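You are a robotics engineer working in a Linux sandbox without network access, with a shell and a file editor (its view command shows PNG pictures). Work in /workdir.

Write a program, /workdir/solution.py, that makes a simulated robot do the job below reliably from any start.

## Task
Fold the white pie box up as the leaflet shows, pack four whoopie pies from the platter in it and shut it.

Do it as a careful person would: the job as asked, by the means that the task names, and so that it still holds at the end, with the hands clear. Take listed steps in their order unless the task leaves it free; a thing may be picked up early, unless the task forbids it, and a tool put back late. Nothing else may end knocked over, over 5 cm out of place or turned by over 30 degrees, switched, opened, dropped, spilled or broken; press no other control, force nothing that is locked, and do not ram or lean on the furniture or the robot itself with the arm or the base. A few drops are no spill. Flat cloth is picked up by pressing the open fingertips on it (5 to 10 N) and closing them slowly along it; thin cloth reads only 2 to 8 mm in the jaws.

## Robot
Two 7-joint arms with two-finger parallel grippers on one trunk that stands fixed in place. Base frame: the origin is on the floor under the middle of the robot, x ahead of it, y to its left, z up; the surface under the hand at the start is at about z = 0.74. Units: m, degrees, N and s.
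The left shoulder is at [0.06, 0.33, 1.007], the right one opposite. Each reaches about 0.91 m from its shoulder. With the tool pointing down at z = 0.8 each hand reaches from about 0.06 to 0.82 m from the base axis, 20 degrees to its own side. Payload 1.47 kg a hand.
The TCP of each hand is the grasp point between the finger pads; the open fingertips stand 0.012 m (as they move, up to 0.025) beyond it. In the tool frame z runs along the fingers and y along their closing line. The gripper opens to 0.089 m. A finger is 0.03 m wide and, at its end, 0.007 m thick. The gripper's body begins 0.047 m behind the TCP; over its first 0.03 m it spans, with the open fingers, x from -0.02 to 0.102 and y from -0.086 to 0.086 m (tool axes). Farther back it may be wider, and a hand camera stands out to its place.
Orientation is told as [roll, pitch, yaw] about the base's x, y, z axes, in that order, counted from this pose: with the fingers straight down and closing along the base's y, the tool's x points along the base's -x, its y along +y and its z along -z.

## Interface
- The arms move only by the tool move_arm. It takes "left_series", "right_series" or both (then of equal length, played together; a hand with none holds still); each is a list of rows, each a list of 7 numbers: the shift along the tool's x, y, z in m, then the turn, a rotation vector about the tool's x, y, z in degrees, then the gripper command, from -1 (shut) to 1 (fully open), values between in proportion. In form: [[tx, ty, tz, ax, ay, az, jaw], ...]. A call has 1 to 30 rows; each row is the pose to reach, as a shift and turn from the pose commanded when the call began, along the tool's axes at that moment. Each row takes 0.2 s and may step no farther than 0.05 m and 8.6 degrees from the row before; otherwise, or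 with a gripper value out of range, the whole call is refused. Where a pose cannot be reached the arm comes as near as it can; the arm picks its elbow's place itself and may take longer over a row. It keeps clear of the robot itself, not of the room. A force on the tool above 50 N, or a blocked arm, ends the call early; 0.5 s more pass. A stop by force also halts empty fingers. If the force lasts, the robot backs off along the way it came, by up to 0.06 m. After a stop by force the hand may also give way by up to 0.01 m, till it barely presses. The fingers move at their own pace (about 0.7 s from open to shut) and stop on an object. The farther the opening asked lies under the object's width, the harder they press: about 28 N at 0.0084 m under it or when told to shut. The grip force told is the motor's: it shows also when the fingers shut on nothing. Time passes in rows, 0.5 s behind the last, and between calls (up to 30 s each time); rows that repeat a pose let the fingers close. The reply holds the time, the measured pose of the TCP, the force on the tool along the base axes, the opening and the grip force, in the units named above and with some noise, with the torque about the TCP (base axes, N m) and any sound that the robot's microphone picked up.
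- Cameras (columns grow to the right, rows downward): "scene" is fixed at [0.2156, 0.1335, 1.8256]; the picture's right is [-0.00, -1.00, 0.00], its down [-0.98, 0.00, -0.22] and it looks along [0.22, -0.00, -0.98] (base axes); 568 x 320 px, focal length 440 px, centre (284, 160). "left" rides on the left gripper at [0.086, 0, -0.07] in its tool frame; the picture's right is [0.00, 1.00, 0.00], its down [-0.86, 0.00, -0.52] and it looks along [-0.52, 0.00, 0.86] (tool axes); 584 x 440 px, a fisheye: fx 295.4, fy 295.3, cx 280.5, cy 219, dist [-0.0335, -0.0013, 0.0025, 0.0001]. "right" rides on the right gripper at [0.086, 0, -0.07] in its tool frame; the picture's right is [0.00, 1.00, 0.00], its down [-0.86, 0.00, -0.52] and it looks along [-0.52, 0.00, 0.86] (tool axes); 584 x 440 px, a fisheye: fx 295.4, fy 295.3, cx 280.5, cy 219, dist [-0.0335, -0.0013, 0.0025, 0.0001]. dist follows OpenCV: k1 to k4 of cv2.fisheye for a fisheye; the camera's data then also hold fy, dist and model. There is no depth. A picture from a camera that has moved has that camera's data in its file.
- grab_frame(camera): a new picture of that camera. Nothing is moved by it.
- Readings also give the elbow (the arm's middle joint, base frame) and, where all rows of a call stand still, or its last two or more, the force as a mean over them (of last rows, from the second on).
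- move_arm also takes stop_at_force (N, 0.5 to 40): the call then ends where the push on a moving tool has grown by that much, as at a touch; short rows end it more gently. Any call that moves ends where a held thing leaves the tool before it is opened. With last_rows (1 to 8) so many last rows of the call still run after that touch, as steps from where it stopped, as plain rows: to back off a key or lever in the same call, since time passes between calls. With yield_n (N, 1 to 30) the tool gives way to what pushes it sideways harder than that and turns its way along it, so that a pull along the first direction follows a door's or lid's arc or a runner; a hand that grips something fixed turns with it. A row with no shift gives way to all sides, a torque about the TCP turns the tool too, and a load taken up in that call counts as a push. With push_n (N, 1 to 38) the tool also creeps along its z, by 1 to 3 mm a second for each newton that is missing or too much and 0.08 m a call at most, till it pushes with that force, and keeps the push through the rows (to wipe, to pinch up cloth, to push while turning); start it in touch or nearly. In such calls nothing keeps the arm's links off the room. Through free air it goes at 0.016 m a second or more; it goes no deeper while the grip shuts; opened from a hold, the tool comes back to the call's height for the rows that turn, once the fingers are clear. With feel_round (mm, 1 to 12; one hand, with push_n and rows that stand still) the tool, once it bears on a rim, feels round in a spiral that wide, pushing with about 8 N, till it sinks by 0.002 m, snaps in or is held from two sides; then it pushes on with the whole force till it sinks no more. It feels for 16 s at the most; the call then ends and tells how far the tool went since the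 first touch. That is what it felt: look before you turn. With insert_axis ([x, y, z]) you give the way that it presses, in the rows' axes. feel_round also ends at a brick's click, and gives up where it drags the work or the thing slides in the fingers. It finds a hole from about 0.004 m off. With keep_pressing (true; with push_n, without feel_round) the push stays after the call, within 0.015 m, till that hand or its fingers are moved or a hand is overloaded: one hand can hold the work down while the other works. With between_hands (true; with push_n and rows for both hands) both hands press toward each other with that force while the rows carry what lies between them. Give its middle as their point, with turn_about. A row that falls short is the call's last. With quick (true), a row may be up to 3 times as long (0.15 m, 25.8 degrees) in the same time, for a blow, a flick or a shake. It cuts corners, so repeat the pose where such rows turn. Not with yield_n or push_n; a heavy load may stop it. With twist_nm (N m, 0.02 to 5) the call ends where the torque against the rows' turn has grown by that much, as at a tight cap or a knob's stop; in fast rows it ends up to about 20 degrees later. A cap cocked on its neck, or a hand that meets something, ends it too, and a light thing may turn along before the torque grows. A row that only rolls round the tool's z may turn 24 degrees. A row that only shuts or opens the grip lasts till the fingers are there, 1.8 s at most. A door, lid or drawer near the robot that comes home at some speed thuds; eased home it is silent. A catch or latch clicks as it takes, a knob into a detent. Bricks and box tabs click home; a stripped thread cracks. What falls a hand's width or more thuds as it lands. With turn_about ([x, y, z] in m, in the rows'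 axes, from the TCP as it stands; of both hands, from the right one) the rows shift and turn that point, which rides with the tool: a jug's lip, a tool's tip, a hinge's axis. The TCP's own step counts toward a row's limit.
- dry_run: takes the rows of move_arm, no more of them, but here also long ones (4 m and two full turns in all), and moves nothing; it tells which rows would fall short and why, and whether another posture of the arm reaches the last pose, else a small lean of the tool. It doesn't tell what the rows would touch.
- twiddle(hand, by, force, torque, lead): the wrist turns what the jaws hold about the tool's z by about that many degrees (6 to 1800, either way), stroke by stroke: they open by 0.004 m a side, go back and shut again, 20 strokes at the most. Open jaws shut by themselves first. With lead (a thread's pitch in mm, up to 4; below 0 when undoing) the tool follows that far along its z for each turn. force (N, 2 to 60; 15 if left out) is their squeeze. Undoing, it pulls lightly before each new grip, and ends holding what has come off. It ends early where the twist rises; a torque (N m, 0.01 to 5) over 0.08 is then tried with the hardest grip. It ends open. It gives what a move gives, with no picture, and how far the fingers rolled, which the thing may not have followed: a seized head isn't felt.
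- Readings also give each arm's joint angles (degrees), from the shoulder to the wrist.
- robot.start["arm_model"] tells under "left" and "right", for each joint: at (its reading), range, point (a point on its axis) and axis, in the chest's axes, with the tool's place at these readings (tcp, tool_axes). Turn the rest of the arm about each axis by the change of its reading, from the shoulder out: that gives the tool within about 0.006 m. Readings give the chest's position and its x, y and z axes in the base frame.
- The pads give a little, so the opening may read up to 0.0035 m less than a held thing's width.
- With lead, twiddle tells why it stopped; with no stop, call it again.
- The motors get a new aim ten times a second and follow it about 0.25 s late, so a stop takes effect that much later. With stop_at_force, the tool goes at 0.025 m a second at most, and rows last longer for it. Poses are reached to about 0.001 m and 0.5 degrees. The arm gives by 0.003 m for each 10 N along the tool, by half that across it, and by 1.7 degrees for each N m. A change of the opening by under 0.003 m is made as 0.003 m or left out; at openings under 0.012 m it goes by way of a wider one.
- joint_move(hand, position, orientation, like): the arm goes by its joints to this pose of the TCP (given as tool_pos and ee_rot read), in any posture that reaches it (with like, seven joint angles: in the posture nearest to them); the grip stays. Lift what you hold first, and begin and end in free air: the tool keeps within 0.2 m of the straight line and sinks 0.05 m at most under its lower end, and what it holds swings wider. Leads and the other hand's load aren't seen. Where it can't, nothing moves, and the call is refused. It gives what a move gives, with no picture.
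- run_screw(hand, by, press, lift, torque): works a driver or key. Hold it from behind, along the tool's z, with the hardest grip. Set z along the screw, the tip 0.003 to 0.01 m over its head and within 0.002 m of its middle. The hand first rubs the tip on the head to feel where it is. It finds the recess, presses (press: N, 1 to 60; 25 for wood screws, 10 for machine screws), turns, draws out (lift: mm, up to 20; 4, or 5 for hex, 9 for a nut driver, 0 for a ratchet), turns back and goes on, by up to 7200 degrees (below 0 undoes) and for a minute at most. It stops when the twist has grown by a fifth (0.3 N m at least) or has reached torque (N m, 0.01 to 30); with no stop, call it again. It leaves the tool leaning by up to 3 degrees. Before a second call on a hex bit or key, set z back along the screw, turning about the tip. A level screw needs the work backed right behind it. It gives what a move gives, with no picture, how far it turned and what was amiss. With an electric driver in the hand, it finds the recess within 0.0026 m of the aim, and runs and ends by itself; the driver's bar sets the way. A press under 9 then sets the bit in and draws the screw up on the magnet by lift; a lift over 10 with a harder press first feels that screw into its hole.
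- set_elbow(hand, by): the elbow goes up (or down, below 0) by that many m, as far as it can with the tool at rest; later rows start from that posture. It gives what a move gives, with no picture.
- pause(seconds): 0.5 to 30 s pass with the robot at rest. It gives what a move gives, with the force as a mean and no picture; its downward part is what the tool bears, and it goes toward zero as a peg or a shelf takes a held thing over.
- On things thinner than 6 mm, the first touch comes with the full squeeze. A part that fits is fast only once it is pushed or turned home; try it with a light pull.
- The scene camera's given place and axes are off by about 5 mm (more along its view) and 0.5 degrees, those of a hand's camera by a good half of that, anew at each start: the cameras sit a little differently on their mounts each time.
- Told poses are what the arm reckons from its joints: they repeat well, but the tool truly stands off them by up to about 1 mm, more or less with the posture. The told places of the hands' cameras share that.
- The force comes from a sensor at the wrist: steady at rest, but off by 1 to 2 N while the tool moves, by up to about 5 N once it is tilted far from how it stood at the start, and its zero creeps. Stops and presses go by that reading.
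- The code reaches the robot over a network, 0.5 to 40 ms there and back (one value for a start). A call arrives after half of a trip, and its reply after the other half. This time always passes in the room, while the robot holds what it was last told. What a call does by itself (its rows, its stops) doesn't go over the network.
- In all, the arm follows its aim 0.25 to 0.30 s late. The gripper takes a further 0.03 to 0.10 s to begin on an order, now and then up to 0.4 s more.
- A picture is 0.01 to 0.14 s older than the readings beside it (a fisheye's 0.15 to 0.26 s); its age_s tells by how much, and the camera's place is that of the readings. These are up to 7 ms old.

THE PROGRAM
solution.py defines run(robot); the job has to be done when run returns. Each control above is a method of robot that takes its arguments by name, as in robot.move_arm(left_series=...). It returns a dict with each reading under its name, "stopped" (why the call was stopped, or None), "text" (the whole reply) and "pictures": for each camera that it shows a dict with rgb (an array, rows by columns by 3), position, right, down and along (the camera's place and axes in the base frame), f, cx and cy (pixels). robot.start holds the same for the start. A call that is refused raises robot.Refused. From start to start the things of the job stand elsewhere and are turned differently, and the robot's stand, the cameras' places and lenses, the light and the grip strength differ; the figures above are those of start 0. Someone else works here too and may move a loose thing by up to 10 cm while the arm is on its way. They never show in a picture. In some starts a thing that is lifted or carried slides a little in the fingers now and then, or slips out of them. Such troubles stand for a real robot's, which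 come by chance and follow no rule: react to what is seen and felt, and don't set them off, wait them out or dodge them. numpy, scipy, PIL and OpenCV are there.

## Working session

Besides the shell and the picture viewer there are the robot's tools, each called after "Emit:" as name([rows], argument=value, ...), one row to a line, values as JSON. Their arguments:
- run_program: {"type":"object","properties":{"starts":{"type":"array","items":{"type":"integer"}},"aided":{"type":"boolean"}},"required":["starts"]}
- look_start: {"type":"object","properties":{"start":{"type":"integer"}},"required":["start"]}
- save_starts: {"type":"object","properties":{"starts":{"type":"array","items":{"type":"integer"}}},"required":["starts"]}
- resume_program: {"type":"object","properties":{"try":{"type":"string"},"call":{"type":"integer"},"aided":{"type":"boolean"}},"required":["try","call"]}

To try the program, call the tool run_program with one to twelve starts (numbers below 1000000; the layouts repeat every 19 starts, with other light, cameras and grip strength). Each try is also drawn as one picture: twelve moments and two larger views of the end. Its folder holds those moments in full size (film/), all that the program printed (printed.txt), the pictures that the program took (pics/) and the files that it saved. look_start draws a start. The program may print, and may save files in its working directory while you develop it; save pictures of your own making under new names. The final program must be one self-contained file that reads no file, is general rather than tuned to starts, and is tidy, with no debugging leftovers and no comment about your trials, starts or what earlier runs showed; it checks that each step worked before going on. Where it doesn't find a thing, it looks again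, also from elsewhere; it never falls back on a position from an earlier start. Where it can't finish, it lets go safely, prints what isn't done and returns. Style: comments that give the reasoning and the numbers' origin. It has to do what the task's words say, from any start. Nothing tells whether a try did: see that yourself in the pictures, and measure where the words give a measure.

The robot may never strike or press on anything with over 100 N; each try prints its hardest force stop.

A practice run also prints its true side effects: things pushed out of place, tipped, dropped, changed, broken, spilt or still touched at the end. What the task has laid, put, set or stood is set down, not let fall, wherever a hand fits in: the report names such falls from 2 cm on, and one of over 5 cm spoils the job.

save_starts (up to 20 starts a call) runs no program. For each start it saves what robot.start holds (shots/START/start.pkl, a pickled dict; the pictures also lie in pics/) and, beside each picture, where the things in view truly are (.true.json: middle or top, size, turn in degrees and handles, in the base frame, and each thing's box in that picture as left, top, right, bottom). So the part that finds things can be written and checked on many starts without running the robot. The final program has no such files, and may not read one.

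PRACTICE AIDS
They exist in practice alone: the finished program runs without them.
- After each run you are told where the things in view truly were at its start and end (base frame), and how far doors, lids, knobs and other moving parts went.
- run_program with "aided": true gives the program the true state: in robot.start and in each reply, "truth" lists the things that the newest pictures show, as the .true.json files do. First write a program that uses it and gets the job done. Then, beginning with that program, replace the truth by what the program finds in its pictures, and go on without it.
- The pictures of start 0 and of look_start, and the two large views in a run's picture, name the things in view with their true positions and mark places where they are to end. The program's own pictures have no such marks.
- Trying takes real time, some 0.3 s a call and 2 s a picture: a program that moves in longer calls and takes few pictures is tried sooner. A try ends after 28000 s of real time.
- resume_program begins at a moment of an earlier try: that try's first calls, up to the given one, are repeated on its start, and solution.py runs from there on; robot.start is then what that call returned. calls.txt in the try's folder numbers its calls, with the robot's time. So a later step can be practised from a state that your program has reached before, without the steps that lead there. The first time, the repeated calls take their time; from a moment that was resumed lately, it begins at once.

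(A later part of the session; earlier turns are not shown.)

```bash
cd /workdir; sed -n 370,721p src/e_job.py
```

```text
        self.pinch(L, (91.5, 35, 22), aside)
        # Shut fingers push the plate up against the ears and bend its upper half over them. When
        # they draw back, it stays hooked by about 50 degrees.
        rest = box.folds['front wall']
        clear = -117 - 108 * cosd(rest)
        arms.go(R, box.pose((0, clear - 5, 115), rx(30)), box.pose((0, clear, 108 * sind(rest) - 20), rx(30)))
        arms.go(R, *[shut_on(*face(wall, 0, 36), 30) for wall in np.linspace(rest - 4, 85, 6)], step=16)
        give = arms.give(R)
        arms.go(R, *[shifted(shut_on(*face(90, roll, 36), 30), -give @ box.axes @ face(90, roll)[1] * min(5, roll / 10))
                     for roll in (0, 15, 30, 45, 60, 75, 85, 95, 100)], step=8, wait=10)
        arms.go(R, *[shut_on(*face(wall, roll), tilt) for wall, roll, tilt in (
            (90, 90, 32), (80, 75, 36), (70, 65, 40), (55, 60, 43), (40, 55, 45), (30, 50, 45))], step=12)
        # The open jaws now span the hook. The outer finger keeps the front wall up, and the inner
        # one carries the inner wall round as the hand comes upright.
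        arms.go(R, inner_on(face(30, 50)[0], 45, 62), step=8, wait=3)
        for wall, roll, tilt in ((45, 60, 45), (55, 63, 45), (65, 65, 45), (75, 70, 44), (83, 78, 41)):
            arms.go(R, inner_on(face(wall, roll)[0], tilt, 62), step=8, wait=1)
        for roll, tilt in ((90, 35), (105, 30), (120, 24), (135, 17), (150, 11)):
            point, normal = face(90, roll)
            arms.go(R, shifted(inner_on(point, tilt, (point[1] + 98) / cosd(tilt)), give @ (-5 * normal[2] * UP)),
                    step=6, wait=2)
        arms.go(R, outer_on(6, 5, 29), step=3, wait=2)
        arms.go(R, outer_on(6, 3, 23), step=3, wait=2)
        # The tabs drag on the base. Rising while they squeeze, the fingers lift them along until
        # the two walls lie together, which with the gap for the ears is 10 to 11 mm.
        for _ in range(3):
            for height in (6, 9, 12, 15, 18):
                squeeze(height, 3)
                if arms.opening(R) < 14:
                    break
            for height in (12, 9, 7):
                squeeze(height, 0)
            if arms.opening(R) < 11.5:
                break
        closed = arms.opening(R) < 14
        arms.jaw(R, 40)
        if not closed:
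            raise Trouble('the inner wall did not close on the front wall')
        self.unpinch(L)
        arms.go_both({L: [arms.raised(L, 100), box.pose((60, 120, 140), rz(90), 36)], R: [arms.raised(R, 80)]})
        self.lock_front()

    def lock_front(self):
        """Press on the wall's top, in the middle and if need be over each tab, till both have clicked."""
        arms, box = self.arms, self.box
        for u in (0, -45, 45):
            arms.go(R, box.pose((u, -92, 80)), wait=3)
            arms.go(R, box.pose((u, -92, 64)), wait=1)
            arms.press(R, 28)
            arms.go(R, arms.aim[R], wait=15)
            arms.ease(R)
            arms.go(R, arms.raised(R, 80))
            if arms.clicks >= 2:
                self.box = box.folded(LOCKED)
                return

    def is_locked(self):
        """The inner wall lies within the box's outline, so the clicks have to tell for it."""
        return self.arms.clicks >= 2 and self.box.folds['front wall'] > 76

    def lift_lid(self):
        """Get the lid's end off the table, to be taken hold of. Pushed at its end, it may bend at
        either of its creases. The stroke is laid round the nearer one: if the other gives too, the
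        edge only rides higher on the finger, whereas the other way round it would slip off."""
        self.make_room(['flap', 'front grip'], ['near wing', 'far wing'], LID_WORK)
        self.arms.face({L: 270})
        lever = Lever(self, L, 'lid', (0, 147.7), (0, 1), (1, 0), 225.3, 1.3, 6, rz(-90))
        lever.hover()
        lever.land()
        lever.stroke(self.hold(R, (-15, 15), LEAN_AWAY[R], 20), top=62)
        lever.leave()

    def raise_lid(self):
        """A pinch that reaches over the flap onto the lid steers both its creases, and so stands the
        back wall up against the ears. Spring and weight won't let it stay there, so the lid is led
        back to lie open at about 30 degrees."""
        arms, box = self.arms, self.box

        def grip(state):  # the hand lies along the lid, but never so flat that it would meet the table
            return state.on_lid((0, 315, CARD / 2)), rx(max(state.lid_slope(), 25) - 90) @ rz(180)

        def drawn_back(state, by):
            pose = box.pose(*grip(state), 44)
            return shifted(pose, -by * pose[1][:, 2])

        arms.face({L: 180})
        self.hold(R, (-10, 15), LEAN_AWAY[R], 20)
        arms.go(L, shifted(drawn_back(box, 90), 70 * UP), drawn_back(box, 80), wait=1)
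        arms.go(L, drawn_back(box, 0), step=20, wait=1)
        self.pinch(L, *grip(box))
        up = box.towards_folds({'back wall': 89, 'lid': 17}, 13)
        arms.go(L, *[box.pose(*grip(state)) for state in up], wait=15)
        self.lid_stood = self.has_card(L)
        down = up[-1].towards_folds({'back wall': 20, 'lid': 5}, 13)
        arms.go(L, *[box.pose(*grip(state)) for state in down], wait=1)
        self.unpinch(L)
        arms.go(L, drawn_back(down[-1], 80))

    @contextlib.contextmanager
    def lid_laid_down(self, lever, spot, tilt):
        """Wings and flap need the table behind the lid. The empty tray is hardly heavier than the lid,
        so a fingertip rocks the box onto its lid, and afterwards lets it gently back onto its base."""
        arms, box = self.arms, self.box

        def over(state, height):
            return box.pose(state.on_lid((*spot, CARD + height)), tilt)

        lever.hover(CLEAR[L])
        arc = [over(state, 6) for state in box.towards_folds(LID_FLAT, 9)]
        arms.go(R, over(box, 60), over(box, 15))
        arms.go(R, *arc, step=10)
        lever.land()
        yield arms.press(R, 24)
        arms.go(L, arms.raised(L, CLEAR[L]))
        arms.ease(R)
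        arms.go(R, *arc[::-1], step=10)
        arms.go(R, over(box, 40))

    def crease_wing(self, sign):
        """For the near wing both hands turn round, which keeps their cameras clear of the robot."""
        name = SIDE_NAME[sign] + ' wing'
        self.make_room([name, 'front grip'], ['far wing', 'flap'], LID_WORK)
        if sign == NEAR:
            self.arms.face({L: 180, R: -180})
        turn = rz(180 if sign == NEAR else 0)
        length, radius, top = 42.5, 30.5, 160  # bent to 160 degrees it rests at 92, and clears the side wall
        rows = [(length * cosd(angle) + 1.5, min(radius, length * sind(angle) - 8), 3 * (angle > 50), 0)
                for angle in (45, 60, 75, 90)]
        rows += [(radius * cosd(angle) + 1.5 * sind(angle), 1.5 + radius * sind(angle) - 1.5 * cosd(angle),
                  5 * sind(angle), 5 * cosd(angle)) for angle in np.arange(100, top + 1, 10)]
        back = [((radius + clear) * cosd(angle), (radius + clear) * sind(angle) + 3, 0, 0) for angle, clear in (
            (top - 8, 0), (top - 25, 2), (top - 45, 5), (105, 12), (90, 22), (85, 60))]
        lever = Lever(self, L, name, (sign * 87, 245), (sign, 0), (0, 1), length, 6, 12, turn)
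        with self.lid_laid_down(lever, (-sign * 22, 228), rx(42) @ turn) as holding:
            lever.stroke(holding)
            lever.play([(length, 18, 0, 0, -2, 4), (length, 19.5, 0, 0)])
            lever.play(rows + rows[-1:] * 20)
            lever.play(back)
            self.arms.go(L, self.box.pose((sign * 100, 340, 130), turn, 40))

    def crease_flap(self):
        """The flap stays at 45 degrees, so that it later springs against the front wall and holds the lid."""
        self.make_room(['flap', 'front grip'], [], LID_WORK)
        self.arms.face({L: 270})
        lever = Lever(self, L, 'flap', (0, 330.5), (0, 1), (1, 0), 42.5, 6, 12, rz(-90))
        with self.lid_laid_down(lever, (-15, 225), rx(42)) as holding:
            lever.stroke(holding)
            lever.leave()

    def shut(self):
        """Push the lid over and tuck its flap in. The box is light, so one hand always stands
        against it where the other would push it to."""
        arms, box = self.arms, self.box

        def corner(point, tilt, way):
            """The shut fingers with their narrow face towards way * v and that face's tip here."""
            return box.pose(vec(*point) - way * 15 * vec(0, cosd(tilt), sind(tilt)), rx(tilt) @ rz(90 * way))

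        def on_lid(wall, lid, along, inwards):
            return (vec(0, 96.5 + 51.2 * cosd(wall), 1.5 + 51.2 * sind(wall))
                    + rx(wall + lid) @ vec(0, along, inwards))

        def behind_lid(wall, lid, along, tilt):
            return corner(on_lid(wall, lid, along, -1.5), tilt, -1)

        def on_flap(lid, flap):  # 26 mm down the flap, whose crease is 182.8 mm along the lid
            return corner(on_lid(90, lid, 182.8 + 26 * cosd(flap) + 1.5 * sind(flap),
                                 26 * sind(flap) - 1.5 * cosd(flap)), 12, 1)

        # The left hand pushes the back wall up against the ears and the lid on to 62 degrees.
        arms.face({L: 270, R: -270})
        arms.go(R, corner((0, -115, 100), 15, 1), wait=1)
        self.confirm(R)
        arms.go(R, corner((0, -108, 30), 15, 1), corner((0, -98, 30), 15, 1))
        arms.go(L, corner((0, 400, 240), -10, -1), corner((0, 385, 45), -30, -1), behind_lid(10, 0, 168, -30))
        arms.go(L, *[behind_lid(*each, -30) for each in (
            (20, 0, 168), (35, 0, 166), (50, 0, 165), (65, 0, 164), (80, 0, 162), (90, 0, 160), (90, 15, 157),
            (90, 30, 155))], behind_lid(90, 45, 153, -24), step=15, wait=1)
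        arms.go(R, corner((0, -150, 40), 12, 1), corner((0, -150, 170), 12, 1))
        arms.go(L, behind_lid(90, 54, 152, -20), behind_lid(90, 62, 152, -16), step=15, wait=1)
        # The right hand takes the lid over by its flap, and the left goes behind the back wall.
        arms.go(R, shifted(on_flap(62, 45), 25 * UP))
        arms.go(R, on_flap(63, 51), step=8, wait=1)
        arms.pressing.add(R)
        arms.go(L, arms.offset(L, box.axes @ (0, 10, 20)), step=8)
        arms.go(L, corner((0, 120, 130), -16, -1), corner((0, 112, 44), -16, -1))
        backing = corner((0, 98, 44), -16, -1)
        arms.go(L, backing, step=5, wait=1)
        # Bent past 100 degrees, which takes 5 N, the flap's edge passes inside the front wall.
        give = {hand: arms.give(hand) for hand in (L, R)}
        for lid, flap in ((63, 60), (63, 70), (63, 80), (64, 90), (66, 100), (70, 104), (74, 104), (77, 103),
                          (80, 101)):
            force = box.axes @ vec(0, sind(lid), -cosd(lid)) * 5 * min(1, (flap - 45) / 50)
            arms.go_both({R: [shifted(on_flap(lid, flap), give[R] @ force)],
                          L: [shifted(backing, -give[L] @ (force * (1, 1, 0)))]}, step=4, wait=1)
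        arms.go_both({R: [shifted(on_flap(80, 97), box.axes @ (0, -8, 0))], L: [backing]}, step=3, wait=2)
        arms.pressing.clear()
        # Last, the lid's front is pushed down to the walls' height.
        arms.go(R, arms.offset(R, box.axes @ (0, -10, 0)), arms.offset(R, box.axes @ (0, -10, 45)),
                box.pose((0, -62, 105), rz(90)))
        arms.go(R, box.pose((0, -66, 80), rz(90)), box.pose((0, -66, 53), rz(90)), step=3, wait=10)
        arms.go(R, box.pose((0, -66, 70), rz(90)), step=4)
        arms.go(L, arms.offset(L, box.axes @ (0, 20, 0)))

    def is_shut(self):
        """A level lid has turned 180 degrees in all; on an untucked flap it stands 12 or more short."""
        return self.box.lid_slope() > 171

    # ------------------------------------------------------------------------------ the pies

    def best_grip(self, pie, pies):
        """(room for the fingers, their yaw) at a pie; diagonal to the box where that fits. Open
        by 74 mm, the fingers take up from 35 to 49 mm on either side."""
        others = [other for other in pies if np.linalg.norm(other - pie) > PIE_RADIUS]

        def room(yaw):
            fingers = Frame(*pie[:2], yaw).world([(x, y, 0) for x in (-15, 0, 15) for y in (-49, -35, 35, 49)])
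            beyond = (np.abs(self.box.local(fingers)[:, :2] - (0, 2)) - (91.5, 93)).max(1)
            walls = (-beyond if self.is_packed(pie) else beyond).min() - 5
            return min([walls, 5] + [np.linalg.norm((fingers - other)[:, :2], axis=1).min() - PIE_RADIUS
                                     for other in others])

        yaws = self.box.yaw - vec(45, 30, 60, 15, 75, 0, 90, 105, 120, 135, 150, 165)
        return max(((room(yaw), yaw) for yaw in yaws), key=lambda grip: grip[0])

    def is_packed(self, pie):
        return np.abs(self.box.local(pie)[:2]).max() < 90

    def to_pack(self, pies):
        """The pies that are to be moved: first any that fell into the box, then the nearest."""
        astray = [pie for pie in pies if self.is_packed(pie) and self.best_grip(pie, pies)[0] > 0
                  and np.linalg.norm(self.box.local(pie)[:2] - PLACES, axis=1).min() > 14]
        return astray + sorted((pie for pie in pies if not self.is_packed(pie)),
                               key=lambda pie: np.linalg.norm(pie - self.box.origin))

    def holds(self, count):
        """Whether the last look showed this many pies in their places."""
        pies = [pie for pie in self.pies_in(self.views[R]) if self.is_packed(pie)]
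        return len(pies) >= count and not self.to_pack(pies)

    def find_pie(self):
        """Bring the right hand over the next pie, which a close picture has to bear out. If there
        is none, look over the right side of the table. Returns that pie and all that are known."""
        arms, pies = self.arms, self.pies_in(self.views[R])
        for lookout in (None, (470, -170), (580, -230), (380, -260), (560, -60)):
            if lookout:
                arms.go(R, arms.raised(R, 150), Frame(*lookout).pose((0, 0, HOME_HEIGHT), opening=WIDE), wait=2)
                view = self.view(R, close=True)
                self.ground.add([view], self.box)
                pies = distinct(self.pies_in(view) + pies)
            for pie in self.to_pack(pies):
                over = Frame(*pie[:2], self.box.yaw - 45)
                arms.go(R, *[over.pose((0, 0, height), opening=74) for height in (150, 75)], wait=2)
                near = self.pies_in(self.view(R, close=True))
                pies = distinct(near + [other for other in pies if other is not pie])
                for found in near:
                    if np.linalg.norm((found - pie)[:2]) < 20:
                        return found, pies
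        raise Trouble('no further pie was found')

    def pack_pie(self):
        """Take a pie 5 mm above its underside, so that the pads bear on both cakes, carry it 15 mm
        over the front wall and set it down. If something is in the way there, it goes back."""
        arms, box = self.arms, self.box
        arms.go(L, box.pose((0, 260, HOME_HEIGHT + 20), rz(35), WIDE))
        pie, pies = self.find_pie()
        source, height = Frame(*pie[:2], self.best_grip(pie, pies)[1]), pie[2] - TABLE + 5
        others = [box.local(other)[:2] for other in pies if other is not pie]
        place = max(PLACES, key=lambda at: min([60] + [np.linalg.norm(other - at) for other in others]))

        arms.go(R, *[source.pose((0, 0, z), opening=74) for z in (75, 62 if self.is_packed(pie) else 50)], wait=1)
        if arms.go(R, source.pose((0, 0, height), opening=74), step=5, stop_at_force=2.5):
            raise Trouble('the fingers met something beside the pie')
        # Shutting in two stages keeps the fingers from overshooting. On soft cake they may still
        # chatter for a while, and would lose it then, so the grip has to read calm twice running.
        arms.go(R, source.pose((0, 0, height), opening=56), wait=1)
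        calm = []
        while calm[-2:] != [True, True] and len(calm) < 7:
            arms.go(R, source.pose((0, 0, height), opening=PIE_GRIP), wait=1 if calm else 3)
            calm.append(bool(arms.grip(R) < 4 and arms.opening(R) < PIE_GRIP + 2.5))
        for spot, down in ((Frame(*box.world((*place, 0))[:2], box.yaw - 45), CARD + 5), (source, height)):
            arms.go(R, arms.raised(R, 72), step=20)
            arms.go(R, spot.pose((0, 0, 72), opening=PIE_GRIP), step=30, wait=1)
            arms.go(R, spot.pose((0, 0, down), opening=PIE_GRIP), step=5, stop_at_force=2.5)
            if arms.tips(R)[2] < TABLE + down + 18:  # on another pie it would stop 28 mm short
                break
        self.release_pie()

    def release_pie(self):
        """Open only 5 mm a side, which leaves the neighbours alone."""
        arms = self.arms
        arms.go(R, (arms.aim[R][0] - (tip_reach(PIE_GRIP) - tip_reach(64)) * UP, arms.aim[R][1], 64), wait=2)
        arms.go(R, arms.raised(R, 90), step=30)

    # ------------------------------------------------------------------------------ the whole job

    def steps(self):
        def ears(end, angle):
            return {f'{name} {end} ear': angle for name in SIDE_NAME.values()}

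        closed = {'back wall': 88, 'lid': 92, 'flap': 87, 'near wing': 92, 'far wing': 92, **ears('back', 89.5)}
        return [
            Step('raise the near side', partial(self.raise_side, NEAR), {'near side': 81}),
            Step('raise the far side', partial(self.raise_side, FAR), {'far side': 81}),
            Step('fold the front ears in', partial(self.fold_ears, 'front'), ears('front', 82)),
            Step('raise the front wall', self.raise_front, {'front wall': 39}),
            Step('roll the front wall over the ears', self.roll_front, LOCKED, np.inf, self.is_locked),
            Step('fold the back ears in', partial(self.fold_ears, 'back'), ears('back', 84)),
            # At 14 degrees the lid's end stands high enough for a finger to pass under it.
            Step('lift the lid off the table', self.lift_lid, {'back wall': 2, 'lid': 21}, np.inf,
                 lambda: self.box.lid_slope() > 14),
            Step('stand the back wall and lid up', self.raise_lid, {'back wall': 22, 'lid': 9}, np.inf,
                 lambda: self.lid_stood),
            # A wing that leans out by 9 degrees would land on the side wall.
            Step('fold the near wing in', partial(self.crease_wing, NEAR), {'near wing': 92}, 9),
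            Step('fold the far wing in', partial(self.crease_wing, FAR), {'far wing': 92}, 9),
            Step('fold the flap in', self.crease_flap, {'flap': 45}),
            *[Step(f'pack pie {count}', self.pack_pie, {}, check=partial(self.holds, count)) for count in (1, 2, 3, 4)],
            Step('shut the lid', self.shut, closed, check=self.is_shut),
        ]

    def carry_out(self, step):
        """Do a step until a look shows it done. Each look is from another place, so that a fault
        of one view can't repeat."""
        for viewpoint in range(len(VIEWPOINTS)):
            try:
                step.action()
            except Trouble as trouble:
                print(f'While trying to {step.what}: {trouble}.')
                self.let_go()
            self.look(step.rests, viewpoint)
            if all(self.box.folds[name] > angle - step.slack for name, angle in step.rests.items()) and step.check():
                return
        raise Trouble(f'{len(VIEWPOINTS)} attempts to {step.what} failed')

    def run(self):
        steps = self.steps()
        try:
            self.survey()
            while steps:
                self.carry_out(steps[0])
                steps.pop(0)
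            print('The box is folded, holds four pies and is shut.')
        except Trouble as trouble:
            print(f'Giving up: {trouble}. Not done: {", ".join(step.what for step in steps)}.')
            self.let_go()
            with contextlib.suppress(Trouble):
                self.arms.go_both({hand: [self.arms.raised(hand, 150)] for hand in (L, R)})


def run(robot):
    Job(robot).run()
```

```bash
cd /workdir; cat src/a_model.py; cat src/c_ground.py
```

```text
"""Fold the pie box, pack four whoopie pies in it and shut it.

A model of the blank, with an angle for each crease, is fitted to the hand cameras' pictures before
and after every step. All moves are laid out on that model, and a step that doesn't show as done
is repeated.

Lengths are in mm, angles in degrees and forces in N. In the box's own frame the origin lies on
the table under the middle of the base, v runs towards the lid and u across, away from the robot.
"""
import collections
import contextlib
import itertools
import re
from functools import partial

import cv2
import numpy as np
from scipy.spatial.transform import Rotation

L, R = 'left', 'right'
OTHER = {L: R, R: L}
TABLE = 740.0
UP = np.array([0.0, 0.0, 1.0])


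class Trouble(Exception):
    """A step did not go as planned; the hands let go, look again and may retry."""


# ---------------------------------------------------------------------------------- geometry

def vec(*values):
    return np.array(values, float)


def sind(angle):
    return np.sin(np.radians(angle))


def cosd(angle):
    return np.cos(np.radians(angle))


def about(axis, angle):
    return Rotation.from_rotvec(np.asarray(axis, float) * angle, degrees=True).as_matrix()


def rx(angle):
    return about((1, 0, 0), angle)


def rz(angle):
    return about(UP, angle)


DOWN = np.diag([-1.0, 1.0, -1.0])  # the tool's axes at roll, pitch and yaw 0


def tip_reach(opening):
    """How far the fingertips stand beyond the TCP: they swing on 55 mm links, from 12 mm when
    wide open to 25 mm when nearly shut."""
    return np.sqrt(55 ** 2 - (opening / 2 - 9) ** 2) - 30.04


def shifted(pose, by):
    return pose[0] + by, pose[1], pose[2]


class Frame:
    """A place and heading on the table."""

    def __init__(self, x, y, yaw=0.0):
        self.place = vec(x, y, yaw)
        self.origin = vec(x, y, TABLE)
        self.yaw = yaw
        self.axes = rz(yaw)

    def world(self, points):
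        return self.origin + np.asarray(points, float) @ self.axes.T

    def local(self, points):
        return (np.asarray(points, float) - self.origin) @ self.axes

    def pose(self, tips, turn=np.eye(3), opening=0.0):
        """The hand's (TCP, axes, opening) that puts the middle of its fingertips at a point."""
        axes = self.axes @ turn @ DOWN
        return self.world(tips) - tip_reach(opening) * axes[:, 2], axes, opening

    def differs(self, other):
        """By more than two fits to pictures do: 6 mm or 2 degrees."""
        return np.abs((self.place - other.place) * (1, 1, 3)).max() > 6

    def towards(self, other, step):
        """Frames from here to the other; a degree of turn counts as 5 mm of travel."""
        change = other.place - self.place
        count = int(max(np.hypot(*change[:2]), 5 * abs(change[2])) / step) + 1
        return [Frame(*(self.place + change * k / count)) for k in range(1, count + 1)]


# ---------------------------------------------------------------------------------- the blank

CARD = 3.0
NEAR, FAR = -1, 1
LID_FLAT = {'back wall': 0.0, 'lid': 0.0}
SIDE_NAME = {NEAR: 'near', FAR: 'far'}


def blank_panels():
    """name: (parent, point on the crease, way out from it, outline), all as the blank lies flat.
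    The sizes were measured on close pictures of the blank."""
    def band(v0, half0, v1, half1):
        return [(-half0, v0), (half0, v0), (half1, v1), (-half1, v1)]

    panels = {
        'base': (None, None, None, band(-96.5, 91.5, 96.5, 91.5)),
        'front wall': ('base', (0, -96.5), (0, -1), band(-96.5, 92.5, -147.7, 92.5)),
        'wall top': ('front wall', (0, -147.7), (0, -1), band(-147.7, 89, -154.7, 89)),
        'inner wall': ('wall top', (0, -154.7), (0, -1), band(-154.7, 89, -204.5, 86)),
        'back wall': ('base', (0, 96.5), (0, 1), band(96.5, 92.5, 147.7, 92.5)),
        'lid': ('back wall', (0, 147.7), (0, 1), band(147.7, 87, 330.5, 87)),
        'flap': ('lid', (0, 330.5), (0, 1), band(330.5, 81, 373, 70)),
    }
    for sign, name in SIDE_NAME.items():
        def mirror(*outline):
            return [(sign * u, v) for u, v in outline]

        side = name + ' side'
        panels[side] = ('base', (sign * 91.5, 0), (sign, 0),
                        mirror((91.5, -95), (142, -95), (142, 94), (91.5, 94)))
        panels[name + ' front ear'] = (side, (0, -93.5), (0, -1), mirror(
            (94.5, -93.5), (141, -93.5), (141, -134), (131, -154), (94.5, -154)))
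        panels[name + ' back ear'] = (side, (0, 92), (0, 1), mirror(
            (94, 92), (140, 92), (140, 132), (130, 151.3), (94, 151.3)))
        panels[name + ' wing'] = ('lid', (sign * 87, 0), (sign, 0), mirror(
            (87, 153), (94, 155), (103, 160), (113, 170), (129.5, 200), (129.5, 307), (87, 324)))
        panels[name + ' tab'] = ('inner wall', None, None, mirror(
            (33, -200), (67, -200), (67, -207.5), (33, -207.5)))
    return panels


PANELS = blank_panels()
CORNERS = {name: np.array([(u, v, z) for u, v in panel[3] for z in (0, CARD)], float)
           for name, panel in PANELS.items()}


class Box(Frame):
    """The box as last seen: where it stands and how far each crease is folded."""

    def __init__(self, x, y, yaw, folds=None):
        super().__init__(x, y, yaw)
        self.folds = dict(folds or {name: 0.0 for name, panel in PANELS.items() if panel[1]})

    def folded(self, changes):
        return Box(*self.place, {**self.folds, **changes})

    def towards_folds(self, folds, count):
        """The box at even steps from these angles of its creases to those."""
        return [self.folded({name: self.folds[name] + k * (angle - self.folds[name]) for name, angle in folds.items()})
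                for k in np.linspace(0, 1, count)]

    def placed(self):
        """The axes and origin that take each panel from the flat blank to the base frame. The
        creases lie halfway through the card."""
        placed = {None: (self.axes, self.origin)}
        for name, (parent, crease, out, _) in PANELS.items():
            axes, origin = placed[parent]
            if self.folds.get(name):
                turn, pivot = about((out[1], -out[0], 0), self.folds[name]), vec(*crease, CARD / 2)
                axes, origin = axes @ turn, origin + axes @ (pivot - turn @ pivot)
            placed[name] = axes, origin
        return placed

    def corners(self):
        placed = self.placed()
        return {name: placed[name][1] + CORNERS[name] @ placed[name][0].T for name in PANELS}

    def on_lid(self, point):
        """Where a point of the flat blank's lid is now, in the box's frame."""
        axes, origin = self.placed()['lid']
        return self.local(origin + axes @ point)

    def lid_slope(self):
        return self.folds['back wall'] + self.folds['lid']


class Ground:
    """Which parts of the table are free, gathered from all looks so far."""

    def __init__(self):
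        self.table = np.zeros(MAP_SHAPE, bool)
        self.free = np.zeros(MAP_SHAPE, bool)

    def add(self, views, box):
        hidden = [grown(view.silhouette(box), 9) > 0 for view in views]
        blue = np.any([view.cardness < -0.5 for view in views], 0)
        other = np.any([view.taken & ~mask for view, mask in zip(views, hidden)], 0)
        self.table |= blue
        self.free = blue | np.all(hidden, 0) | ((self.free | np.any(hidden, 0)) & ~other)

    def top(self):
        """The table's top. Bluish patches off the table are small; 2000 cells are a hand's area."""
        _, parts, stats, _ = cv2.connectedComponentsWithStats(grown(self.table, -9))
        large = 1 + np.flatnonzero(stats[1:, cv2.CC_STAT_AREA] > 2000)
        if not len(large):
            raise Trouble('the table is not in view')
        return grown(fill([MAP_POINTS[np.isin(parts, large)]]), 9)

    def room(self):
        """Two maps of distance: to the things on the table, and to the table's edge."""
        def distance(mask):
            mask = mask.astype(np.uint8)
            return CELL * (cv2.distanceTransform(mask, cv2.DIST_L2, 5)
                           - cv2.distanceTransform(1 - mask, cv2.DIST_L2, 5) - 0.5)

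        top = self.top()
        things = grown(top, -9) & ~cv2.medianBlur(self.free.astype(np.uint8), 5)
        return distance(things == 0), distance(top)


def patch(u0, u1, v0, v1):
    return np.array([(u, v, 0) for u in np.linspace(u0, u1, 5) for v in np.linspace(v0, v1, 9)])


# The table that the fingers need beside the card in each step. Half of a fingertip may stand
# over the near edge; on the far side the whole hand has to pass the leaflet.
FOOTROOM = {
    'near side': patch(-170, -142, -30, 30),
    'far side': patch(142, 186, -35, 35),
    'front ears': patch(115, 145, -135, -121),
    'front wall': patch(-35, 35, -250, -205),
    'back ears': patch(115, 145, 121, 135),
    'near wing': patch(-158, -130, 215, 275),
    'far wing': patch(130, 174, 210, 280),
    'flap': patch(-35, 35, 373, 415),
    'front grip': patch(-25, 25, -120, -96),
}
BASE = patch(-92, 92, -97, 97)
SHOULDER = {L: vec(60, 330), R: vec(60, -330)}
LONGEST_REACH = 725  # from a shoulder to upright fingers on the table
# Where a step comes near the limits of the arms' reach, with 12 to 15 mm in hand:
# (step, point in the box's frame, shoulder, least and greatest distance between the two).
REACH = (
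    ('near side', (-270, 0), L, 95, np.inf),  # the right hand's camera has to pass the left shoulder
    ('near side', (0, 0), R, 0, 740),         # farther out the two forearms meet
    ('front ears', (130, -128), R, 0, LONGEST_REACH - 12),
    ('back ears', (-130, 128), L, 195, np.inf),  # an arm folds no closer than 180 mm to its shoulder
    ('near wing', (-156, 245), L, 195, np.inf),
    ('near wing', (22, 228), R, 0, 845),      # a leaning hand reaches farther than an upright one
)


def plan_move(ground, box, needs, wishes, best_y):
    """Frames along which to slide the box so that the next step has room, and if possible the
    later ones too; none if it is well placed. The window for the place is where both arms reach
    every grip of those steps."""
    things, edge = ground.room()
    outline = np.vstack([corners[:-2] + k * (corners[2:] - corners[:-2])
                         for corners in Box(0, 0, 0, {**box.folds, **LID_FLAT}).corners().values()
                         for k in np.linspace(0, 1, 12)])

    def least(room, frame, points):
        return sample(room, cells(frame.world(points))[None]).min()

    def clearance(frame, steps):
        feet = np.vstack([BASE] + [FOOTROOM[step] for step in steps])
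        spare = [least(things, frame, outline), least(things, frame, feet), least(edge, frame, feet)]
        for step, point, hand, shortest, longest in REACH:
            distance = np.linalg.norm(frame.world((*point, 0))[:2] - SHOULDER[hand])
            spare += [distance - shortest, longest - distance] if step in steps else []
        return min(spare)

    def best(steps):
        def merit(frame):
            return min(clearance(frame, steps), 18) - np.abs(frame.place - ideal) @ (0.05, 0.1, 0.4)

        return max((Frame(*(ideal + change)) for change in itertools.product(
            range(-50, 61, 5), range(-20, 41, 10), range(-8, 9, 4))), key=merit)

    ideal = vec(425, best_y, 0)
    if (np.abs(box.place - ideal - (5, 10, 0)) < (60, 35, 10)).all() and clearance(box, needs) > 3:
        return []
    goal = best(needs + wishes)
    if clearance(goal, needs + wishes) < 7:
        goal = best(needs)
    if clearance(goal, needs) < 0:
        raise Trouble('there is no room on the table to work on the box')

    def way(back, aside, turned):
        via = Frame(*(box.place + (-back, aside, turned * (goal.yaw - box.yaw))))
        return box.towards(via, 10) + via.towards(goal, 10) if back or aside else box.towards(goal, 10)

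    def safety(frames):
        # The start can't be chosen, so near it the card only has to come no closer to anything.
        rooms = [min(least(things, frame, outline), least(edge, frame, BASE) + 40) for frame in frames]
        return min(np.min(rooms + 2.0 * np.maximum(0, 4 - np.arange(len(rooms)))), 10) - 0.1 * len(frames)

    return max(itertools.starmap(way, itertools.product((0, 20, 40, -20), (0, 20, 40), (0, 0.5))), key=safety)
```

```bash
cd /workdir; cat src/b_vision.py; cat dev/dbg.py; cat runs/060_start52/calls.txt | sed -n 20,32p; ls runs/060_start52
```

```text
# ---------------------------------------------------------------------------------- seeing

CELL = 3.0                           # the table is mapped in cells of this size,
MAP_CORNER = vec(100, -520)          # from this corner on, over all that the arms can work on
MAP_SHAPE = (250, 460)
MAP_POINTS = np.dstack([*(MAP_CORNER[:, None, None] + CELL * np.indices(MAP_SHAPE)),
                        np.full(MAP_SHAPE, TABLE)])
GRIPPER_ROW = 375                    # the gripper's body fills a hand's picture from this row on
MOUNT_SPREAD = vec(2.5, 2.5, 4, 0.3, 0.3, 0.3)  # stated error of a hand camera's place and axes


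def cells(points):
    """(column, row) in the map."""
    return ((np.asarray(points)[..., :2] - MAP_CORNER) / CELL)[..., ::-1]


def sample(image, at):
    at = np.asarray(at, np.float32)
    return cv2.remap(image, at[..., 0], at[..., 1], cv2.INTER_LINEAR)


def fill(polygons):
    mask = np.zeros(MAP_SHAPE, np.uint8)
    for polygon in polygons:
        hull = cv2.convexHull(np.round(cells(polygon) * 16).astype(np.int32))
        cv2.fillConvexPoly(mask, hull, 1, shift=4)
    return mask


def grown(mask, by):
    size = 2 * int(round(abs(by) / CELL)) + 1
    disc = cv2.getStructuringElement(cv2.MORPH_ELLIPSE, (size, size))
    return (cv2.dilate if by > 0 else cv2.erode)(mask.astype(np.uint8), disc)


def blueness(rgb):
    return (rgb[..., 2] - rgb[..., 0]) / (rgb[..., 2] + rgb[..., 0] + 10)


def colour_levels(above):
    """The brightness under which colour is mere noise (the black fingers, deep shade), and the
    blueness of card and of table: the two clusters that are left when brown things are left out."""
    work = (np.abs(MAP_POINTS[..., :2] - (430, 200)) < (200, 480)).all(-1)
    dark = 0.2 * np.percentile(above[work, 0], 95)
    plain = blueness(above[work & (above[..., 2] > dark) & (blueness(above) > -0.22)])
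    if len(plain) < 1000:
        raise Trouble('the table is not in view')
    levels = np.percentile(plain, (10, 80))
    for _ in range(3):
        bluer = plain > np.mean(levels)
        levels = np.median(plain[~bluer]), np.median(plain[bluer])
    return dark, *levels


class View:
    """A hand camera's picture. The table is blue, the card neutral and the platter and pies brown,
    so blueness tells them apart in any shade. Its levels are taken from the picture itself, or for
    a close picture from an earlier, wider view of the same camera."""

    def __init__(self, hand, picture, mount, wider=None):
        self.hand, self.picture = hand, picture
        self.rgb = np.asarray(picture['rgb'], np.float32).copy()
        self.rgb[GRIPPER_ROW:] = 0
        self.remount(mount)
        above = self.from_above()
        self.levels = wider.levels if wider else colour_levels(above)
        self.dark, card, table = self.levels
        self.table_ratio = (1 - table) / (1 + table)
        self.contrast = table - card
        # Glare bleaches the table to about 0.4 of the contrast, so the divide lies below that.
        rise = (blueness(above) - card) / self.contrast
        self.taken = (above.max(-1) > self.dark) & (rise < 0.3)
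        self.cardness = np.clip((0.3 - rise) / 0.12, -1, 1) * (above[..., 2] > self.dark) * (rise > -1.5)

    def remount(self, mount):
        """Correct the camera's told place and axes by a shift and a turn in its own axes."""
        told = np.array([self.picture[key] for key in ('right', 'down', 'along')])
        self.eye = np.array(self.picture['position']) * 1000 + mount[:3] @ told
        self.axes = about(mount[3:], 1) @ told

    def pixels(self, points):
        x, y, z = np.moveaxis((points - self.eye) @ self.axes.T, -1, 0)
        lens, radius = self.picture, np.hypot(x, y) + 1e-9
        angle = np.arctan2(radius, z)
        scale = angle * np.polyval([*lens['dist'][::-1], 1], angle ** 2) / radius
        return np.stack([lens['cx'] + lens['f'] * scale * x, lens['cy'] + lens['fy'] * scale * y], -1)

    def from_above(self, height=0.0):
        return cv2.GaussianBlur(sample(self.rgb, self.pixels(MAP_POINTS + height * UP)), (0, 0), 0.7)

    def shadow(self, points):
        """Where on the table the camera sees these points."""
        scale = (self.eye[2] - TABLE) / np.maximum(self.eye[2] - points[..., 2:], 20)
        return self.eye[:2] + (points[..., :2] - self.eye[:2]) * scale

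    def silhouette(self, box):
        return fill(self.shadow(corners) for corners in box.corners().values())

    def rim(self, box):
        """Points on the box's outline against the table, each as a blend of two of its corners,
        with the way along the outline and the way out of it."""
        corners, hulls, first = list(box.corners().values()), [], 0
        flat = self.shadow(np.vstack(corners))
        ends, blend = [], []
        for panel in corners:
            own = flat[first:first + len(panel)].astype(np.float32)
            hull = first + cv2.convexHull(own, clockwise=False, returnPoints=False)[:, 0]
            hulls.append(flat[hull])
            first += len(panel)
            for a, b in zip(hull, np.roll(hull, -1)):
                count = int(np.linalg.norm(panel[a - first] - panel[b - first]) / 6)
                ends += [(a, b)] * count
                blend += [(k + 0.5) / count for k in range(count)]
        ends, blend = np.array(ends), np.array(blend)[:, None]
        along = flat[ends[:, 1]] - flat[ends[:, 0]]
        along /= np.linalg.norm(along, axis=1, keepdims=True) + 1e-9
        out = along[:, ::-1] * (1, -1)
        at = self.shadow(blended(box, ends, blend))
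        probes = at[:, None] + out[:, None] * vec(1, 4, 8)[:, None]
        free = np.ones(len(at), bool)
        for hull in hulls:
            inward = (np.roll(hull, -1, 0) - hull)[:, ::-1] * (-1, 1)
            free &= ~(probes @ inward.T >= (hull * inward).sum(1)).all(-1).any(-1)
        return ends[free], blend[free], at[free], along[free], out[free]

    def edges(self, box, reach):
        """Look across the outline for the step from card to table, up to reach pixels away."""
        ends, blend, *flat = self.rim(box)
        at, along, out = (np.c_[part, np.zeros(len(part))] for part in flat)
        start = self.pixels(at + TABLE * UP)
        normal = (self.pixels(at + along + TABLE * UP) - start)[:, ::-1] * (1, -1)
        normal *= np.sign((normal * (self.pixels(at + out + TABLE * UP) - start)).sum(1))[:, None]
        normal /= np.linalg.norm(normal, axis=1, keepdims=True) + 1e-9
        offsets = np.arange(-reach - 4, reach + 4.1, 0.5)
        line = start[:, None] + normal[:, None] * offsets[:, None]
        rgb = sum(sample(self.rgb, line + k * normal[:, None, ::-1] * (1, -1)) for k in (-1.5, 0, 1.5)) / 3
        # This mix is zero on the table, lit or shaded, and blurs evenly across an edge.
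        warmth = rgb[..., 0] - self.table_ratio * rgb[..., 2]
        weights = np.exp(-(np.arange(1, 9) / 4.0) ** 2) * np.arange(1, 9)
        size = len(offsets) - 16
        step = sum(w * (warmth[:, 8 - k:8 - k + size] - warmth[:, 8 + k:8 + k + size])
                   for k, w in enumerate(weights / weights.sum(), 1))
        rows, best = np.arange(len(step)), step[:, 1:-1].argmax(1) + 1
        before, peak, after = (step[rows, best + k] for k in (-1, 0, 1))
        found = offsets[8 + best] + 0.25 * (after - before) / np.maximum(2 * peak - before - after, 1e-6)
        inside, outside = rgb[rows, best + 1], rgb[rows, best + 15]
        lit = rgb[..., 2].min(1) > self.dark
        on_table = warmth[rows, best + 15] < 1.4 * self.contrast * outside[:, 2]
        good = (lit & on_table & (peak >= np.maximum(before, after))
                & (peak > 0.4 * self.contrast * np.maximum(inside[:, 2], outside[:, 2])))
        target = start + normal * found[:, None]
        return Edges(self, ends[good], blend[good], normal[good], target[good], lit.sum())


def blended(box, ends, blend):
    corners = np.vstack(list(box.corners().values()))
    return corners[ends[:, 0]] * (1 - blend) + corners[ends[:, 1]] * blend


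class Edges:
    """Places in one picture where the card's edge was found, matched to points of the model."""

    def __init__(self, view, ends, blend, normal, target, sought):
        self.view, self.ends, self.blend = view, ends, blend
        self.normal, self.target, self.sought = normal, target, sought

    def misses(self, box):
        pixels = self.view.pixels(blended(box, self.ends, self.blend))
        return ((pixels - self.target) * self.normal).sum(1)


def fit_box(views, box, spread, mounts=None):
    """Fit the box's outline to the pictures. spread tells how far each crease that is to be
    fitted may be off; with mounts, the cameras' mounting errors are fitted too. Returns the box
    and the share of its outline that lies within 1.5 pixels of an edge."""
    names, hands = list(spread), list(mounts or ())
    prior = np.r_[box.place, [box.folds[name] for name in names], np.zeros(6 * len(hands))]
    loose = np.r_[100, 100, 30, list(spread.values()), np.tile(MOUNT_SPREAD, len(hands))]

    def apply(state):
        for hand, mount in zip(hands, state[3 + len(names):].reshape(-1, 6)):
            mounts[hand] = mount
        for view in views if hands else ():
            view.remount(mounts[view.hand])
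        return Box(*state[:3], {**box.folds, **dict(zip(names, state[3:]))})

    def misses(state):
        trial = apply(state)
        return np.concatenate([part.misses(trial) for part in edges])

    state = prior.copy()
    for reach in (12, 8, 5, 3, 3):
        edges = [view.edges(apply(state), reach) for view in views]
        miss = misses(state)
        slopes = np.array([misses(state + 0.01 * unit) - miss for unit in np.eye(len(state))]).T / 0.01
        change = np.zeros(len(state))
        for scale in (reach / 2, reach / 3, reach / 4, reach / 4):
            # Neighbouring points share their errors, so each counts as if good to 2 pixels only.
            weighted = slopes.T / (1 + ((miss + slopes @ change) / scale) ** 2) / 2 ** 2
            change = np.linalg.solve(weighted @ slopes + np.diag(loose ** -2.0),
                                     (prior - state) / loose ** 2 - weighted @ miss)
        state = state + change
    close = (np.abs(misses(state)) < 1.5).sum()
    return apply(state), close / max(sum(part.sought for part in edges), 25)


def search_box(views, box, turns):
    """Slide the box's silhouette over the whole table, at each of these headings, to where its
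    rim best divides card from table. Upright panels shift with the viewpoint, hence two rounds."""
    margin = 100
    maps = [np.pad(view.cardness.astype(np.float32), margin) for view in views]
    for _ in range(2):
        found = []
        for yaw in turns:
            trial, score = Box(*box.place[:2], yaw, box.folds), 0
            for view, cardness in zip(views, maps):
                mask = view.silhouette(trial)
                rim = 2.0 * mask - grown(mask, -15) - grown(mask, 15)
                score = score + cv2.matchTemplate(cardness, rim.astype(np.float32), cv2.TM_CCORR)
            offset = np.array(np.unravel_index(score.argmax(), score.shape)) - margin
            found.append((score.max(), *(box.place[:2] + CELL * offset), yaw))
        box = Box(*max(found)[1:], box.folds)
        turns = box.yaw + vec(-4, -2, 0, 2, 4)
    return box


def fit_step(views, box, expected):
    """Fit the box after a step. The step may have worked, wholly or in part, or not at all; each
    case is tried, and the one whose outline is best borne out by the pictures is taken."""
    halfway = {name: (box.folds[name] + angle) / 2 for name, angle in expected.items()}
    cases = [expected] + [{}, halfway] * bool(expected)
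    cases += [{name: expected[name]} for name in expected if len(expected) == 2]
    spread = {name: 20 if name in expected else 2 for name, angle in box.folds.items() if angle or name in expected}
    fits = [fit_box(views, box.folded(case), spread) for case in cases]
    # Fits of one and the same state differ by up to 0.01 in their share.
    box, share = max(fits, key=lambda fit: fit[1] + 0.012 * (fit is fits[0]))
    # A crease bent by only a few degrees springs back flat. On the long lid, though, each degree counts.
    return box.folded({name: 0.0 for name, angle in box.folds.items() if angle < 10 and name not in LID_FLAT}), share


PIE_RADIUS, PIE_RIM = 27, 20  # a pie is 54 mm across, and its top cake is widest this far up
PLATTER = 12                  # the platter's thickness


def roundness(view, centres, floor, gap):
    """From 0 to 1: how much of a pie's rim shows round each centre. Card, table and cream are less
    red than the cake; the platter is brighter than it or, in the pie's shadow, redder."""
    angles = np.arange(0, 360, 10)
    ring = np.c_[cosd(angles), sind(angles), 0 * angles]
    smooth = np.log(cv2.GaussianBlur(view.rgb, (0, 0), 0.9) + 8)
    inside, outside = (sample(smooth, view.pixels(centres[:, None] + ring * (PIE_RADIUS + side)))
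                       for side in (-gap, gap))
    red, green, blue = np.moveaxis(outside - inside, -1, 0)
    step = np.maximum(red, red - blue) if floor == PLATTER else 2.5 * (green - red)
    return np.tanh(step / 0.25).mean(1)


def find_pies(view, floor, region):
    """The middles of the undersides of the pies that lie at this height in a region of the map."""
    above = cv2.blur(view.from_above(floor + PIE_RIM), (7, 7))
    brown = (above[..., 0] < 2.8 * view.dark) & (np.abs(blueness(above) + 0.27) < 0.19)
    centres, pies = MAP_POINTS[brown & region] + (floor + PIE_RIM) * UP, []
    scores = roundness(view, centres, floor, 5) if len(centres) else np.zeros(1)
    around = np.array(list(itertools.product(range(-6, 7), range(-6, 7), [0])))
    while scores.max() > 0.76:  # a pie in full view scores over 0.85, a shadow under 0.7
        near = centres[scores.argmax()] + around
        scores[np.linalg.norm(centres - near.mean(0), axis=1) < 1.6 * PIE_RADIUS] = 0
        fine = roundness(view, near, floor, max(1.5, np.linalg.norm(near[0] - view.eye) / 140))
        pies.append(np.average(near, 0, np.maximum(0, fine - fine.max() + 0.05)) - PIE_RIM * UP)
    return pies


def distinct(pies):
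    """Of sightings that overlap, the first."""
    return [pie for k, pie in enumerate(pies)
            if all(np.linalg.norm((pie - other)[:2]) > PIE_RADIUS for other in pies[:k])]


# ================================================================= development hooks
import sys, traceback, functools, pickle
np.set_printoptions(suppress=True, precision=1, linewidth=200)
_log = open('log.txt', 'w')
def log(*a):
    _log.write(' '.join(str(x) for x in a) + '\n'); _log.flush()
class Spy:
    def __init__(s, robot):
        s.r = robot; s.start = robot.start; s.Refused = robot.Refused; s.n = 0; s.T = {}; s.pies = []; s.job = None; s.V = []
    def __getattr__(s, name):
        def call(**kw):
            try: r = getattr(s.r, name)(**kw); s.n += 1
            except s.Refused as e: log('   >> REFUSED', name, str(e)[:300]); raise
            if name == 'joint_move':
                h = kw['hand']; log('   jm', s.n, h, 't%.0f' % r['time_s'], np.array(r[h + '_joint angles']).round(), 'elbow', r[h + '_elbow'][2], 'err', (np.array(r[h + '_tool_pos']) - kw['position']) * 1000)
            t = r.get('truth')
            if t:
                t = t['things'] if isinstance(t, dict) else t
                s.pies = [x for x in t if x['name'] == 'whoopie pie']
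                s.T = {x['name'].replace('white pie box ', '').replace('left ', 'near ').replace('right ', 'far ').replace('lid wing', 'wing').replace('lid flap', 'flap'): x for x in t}
            if name == 'grab_frame' and s.job:
                s.V.append((s.n, kw['camera'], sys._getframe(3).f_code.co_name, dict(s.job.mounts), s.job.box and (s.job.box.place, s.job.box.folds), s.frame(), s.folds(), [p['centre'] for p in s.pies])); pickle.dump(s.V, open('views.pkl', 'wb'))
            if name != 'grab_frame':
                extra = [l[:260] for l in r['text'].split('\n') if not l.startswith(('left_', 'right_', 'time_s', 'chest', 'left joints', 'right joints')) and 'as much as was asked' not in l and 'stops so far' not in l]
                if extra: log('   >>', s.n, extra)
                f = sys._getframe(1); where = []
                while f and len(where) < 2:
                    if f.f_code.co_qualname.split('.')[0] in ('Job', 'Lever'): where.append('%s:%d' % (f.f_code.co_name, f.f_lineno))
                    f = f.f_back
                if s.job and s.job.box and where and name == 'move_arm' and not where[0].startswith('home'):
                    a = s.job.arms; old = a.reply; a.reply = r; F = s.job.box
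                    log('     #%d t%.0f' % (s.n, r['time_s']), '<'.join(where), *['| %s %s F%s w%.1f g%.1f j7 %.0f e%.0f' % (h[0], F.local(a.tips(h)), a.force(h) @ F.axes, a.opening(h), r[h + '_grip_force'], r[h + '_joint angles'][6], r[h + '_elbow'][2] * 1000) for h in (L, R) if h + '_series' in kw], s.changed())
                    a.reply = old
            return r
        return call
    def folds(s): return {k: v['now'] for k, v in s.T.items() if 'now' in v}
    def changed(s):
        old = s.__dict__.setdefault('old', {}); new = s.folds()
        if 'white pie box' in s.T:
            b = s.T['white pie box']; new.update(X=b['centre'][0] * 1000, Y=b['centre'][1] * 1000, Z=b['centre'][2] * 1000, yaw=b['yaw'])
        c = {k: round(v, 1) for k, v in new.items() if abs(v - old.get(k, 0)) > 1.5}; old.update(c)
        return c or ''
    def frame(s):
        P = {'front wall': (0, -96.5), 'back wall': (0, 96.5), 'near side': (-91.5, 0), 'far side': (91.5, 0), 'white pie box': (0, 0)}
        K = [k for k in P if k in s.T]
        if 'white pie box' not in K: return None
        U = np.array([P[k] for k in K], float); X = np.array([s.T[k].get('pivot', s.T[k]['centre'])[:2] for k in K]) * 1000
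        if len(K) < 3: return vec(*X[-1], s.T['white pie box']['yaw'])
        u = U - U.mean(0); x = X - X.mean(0)
        yaw = np.degrees(np.arctan2((u[:, 0] * x[:, 1] - u[:, 1] * x[:, 0]).sum(), (u * x).sum()))
        return vec(*(X.mean(0) - rz(yaw)[:2, :2] @ U.mean(0)), yaw)
def _wrap(name):
    orig = getattr(Job, name)
    def f(self, *a, **k):
        orig(self, *a, **k); q = _Q[-1]; s = self.arms.robot; t = s.frame(); tf = s.folds()
        log('#%d %s' % (s.n, name.upper()), 'q', q if q is None else round(float(q), 2), self.box.place, 'err', None if t is None else self.box.place - t,
            {n: (round(float(v)), tf.get(n)) for n, v in self.box.folds.items() if (abs(v - tf[n]) > 3 if n in tf else False) or (a and a[0] and n in a[0])},
            'clicks', self.arms.clicks, 't%.0f' % self.arms.reply['time_s'], [tuple(np.round(self.box.local(np.array(p['centre']) * 1000)).astype(int).tolist()) + ((p['tilt'],) if p['tilt'] else ()) for p in s.pies] if name == 'survey' or self.box.folds['back wall'] else '',
            'J', *[np.array(self.arms.reply[h + '_joint angles']).round().astype(int) for h in (L, R)])
        if name == 'survey': log('   mounts', self.mounts)
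        if TRUTH and t is not None:
            self.box = Box(*t, {n: (tf.get(n, v) if v else 0.0) for n, v in self.box.folds.items()})
        return q
    setattr(Job, name, f)
_wrap('look'); _wrap('survey')
def _step(name):
    orig = getattr(Job, name)
    def f(self, *a, **k):
        log('== %s' % name, *[x for x in a if not isinstance(x, list)], 'call', self.arms.robot.n, *([len(a[0]), a[0][-1].place] if name.startswith('slide') else []))
        return orig(self, *a, **k)
    setattr(Job, name, f)
for _n in 'raise_side fold_ears raise_front roll_front crease_wing crease_flap lift_lid raise_lid pack_pie shut slide_blank slide_tray'.split(): _step(_n)
_pies_in = Job.pies_in
def _pi(self, view):
    P = _pies_in(self, view); s = self.arms.robot; T = np.array([p['centre'] for p in s.pies]).reshape(-1, 3) * 1000 - (0, 0, 14)
    log('   pies', [(p.round().astype(int).tolist(), (p - T[np.linalg.norm(T - p, axis=1).argmin()]).round(1).tolist() if len(T) else None) for p in P])
    return P
Job.pies_in = _pi
_fit_box = fit_box
def fit_box(views, box, spread, mounts=None):
    b, q = _fit_box(views, box, spread, mounts)
    if mounts: _Q.append(q)
    if len(views) == 1: log('   confirm q %.2f' % q, b.place - box.place)
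    return b, q
_Q = []; _fit_step = fit_step
def fit_step(*a):
    r = _fit_step(*a); _Q.append(r[1]); return r
def print(*a): log('!!!', *a)
TRUTH = False
def run(robot):
    s = Spy(robot); job = Job(s); s.job = job
    try: job.run()
    except Exception: log(traceback.format_exc())
    log('END', s.n, job.arms.reply['time_s'], s.folds())
20 31.3 s move_arm
21 31.3 s grab_frame
22 31.4 s grab_frame
23 33.6 s move_arm
24 33.6 s grab_frame
25 34.8 s move_arm
26 36.4 s move_arm
27 39.5 s move_arm
28 41.1 s move_arm
29 41.8 s move_arm
30 41.9 s grab_frame
31 41.9 s grab_frame
32 44.2 s move_arm
calls.txt
film
film.png
log.txt
pics
printed.txt
solution.py
views.pkl
```

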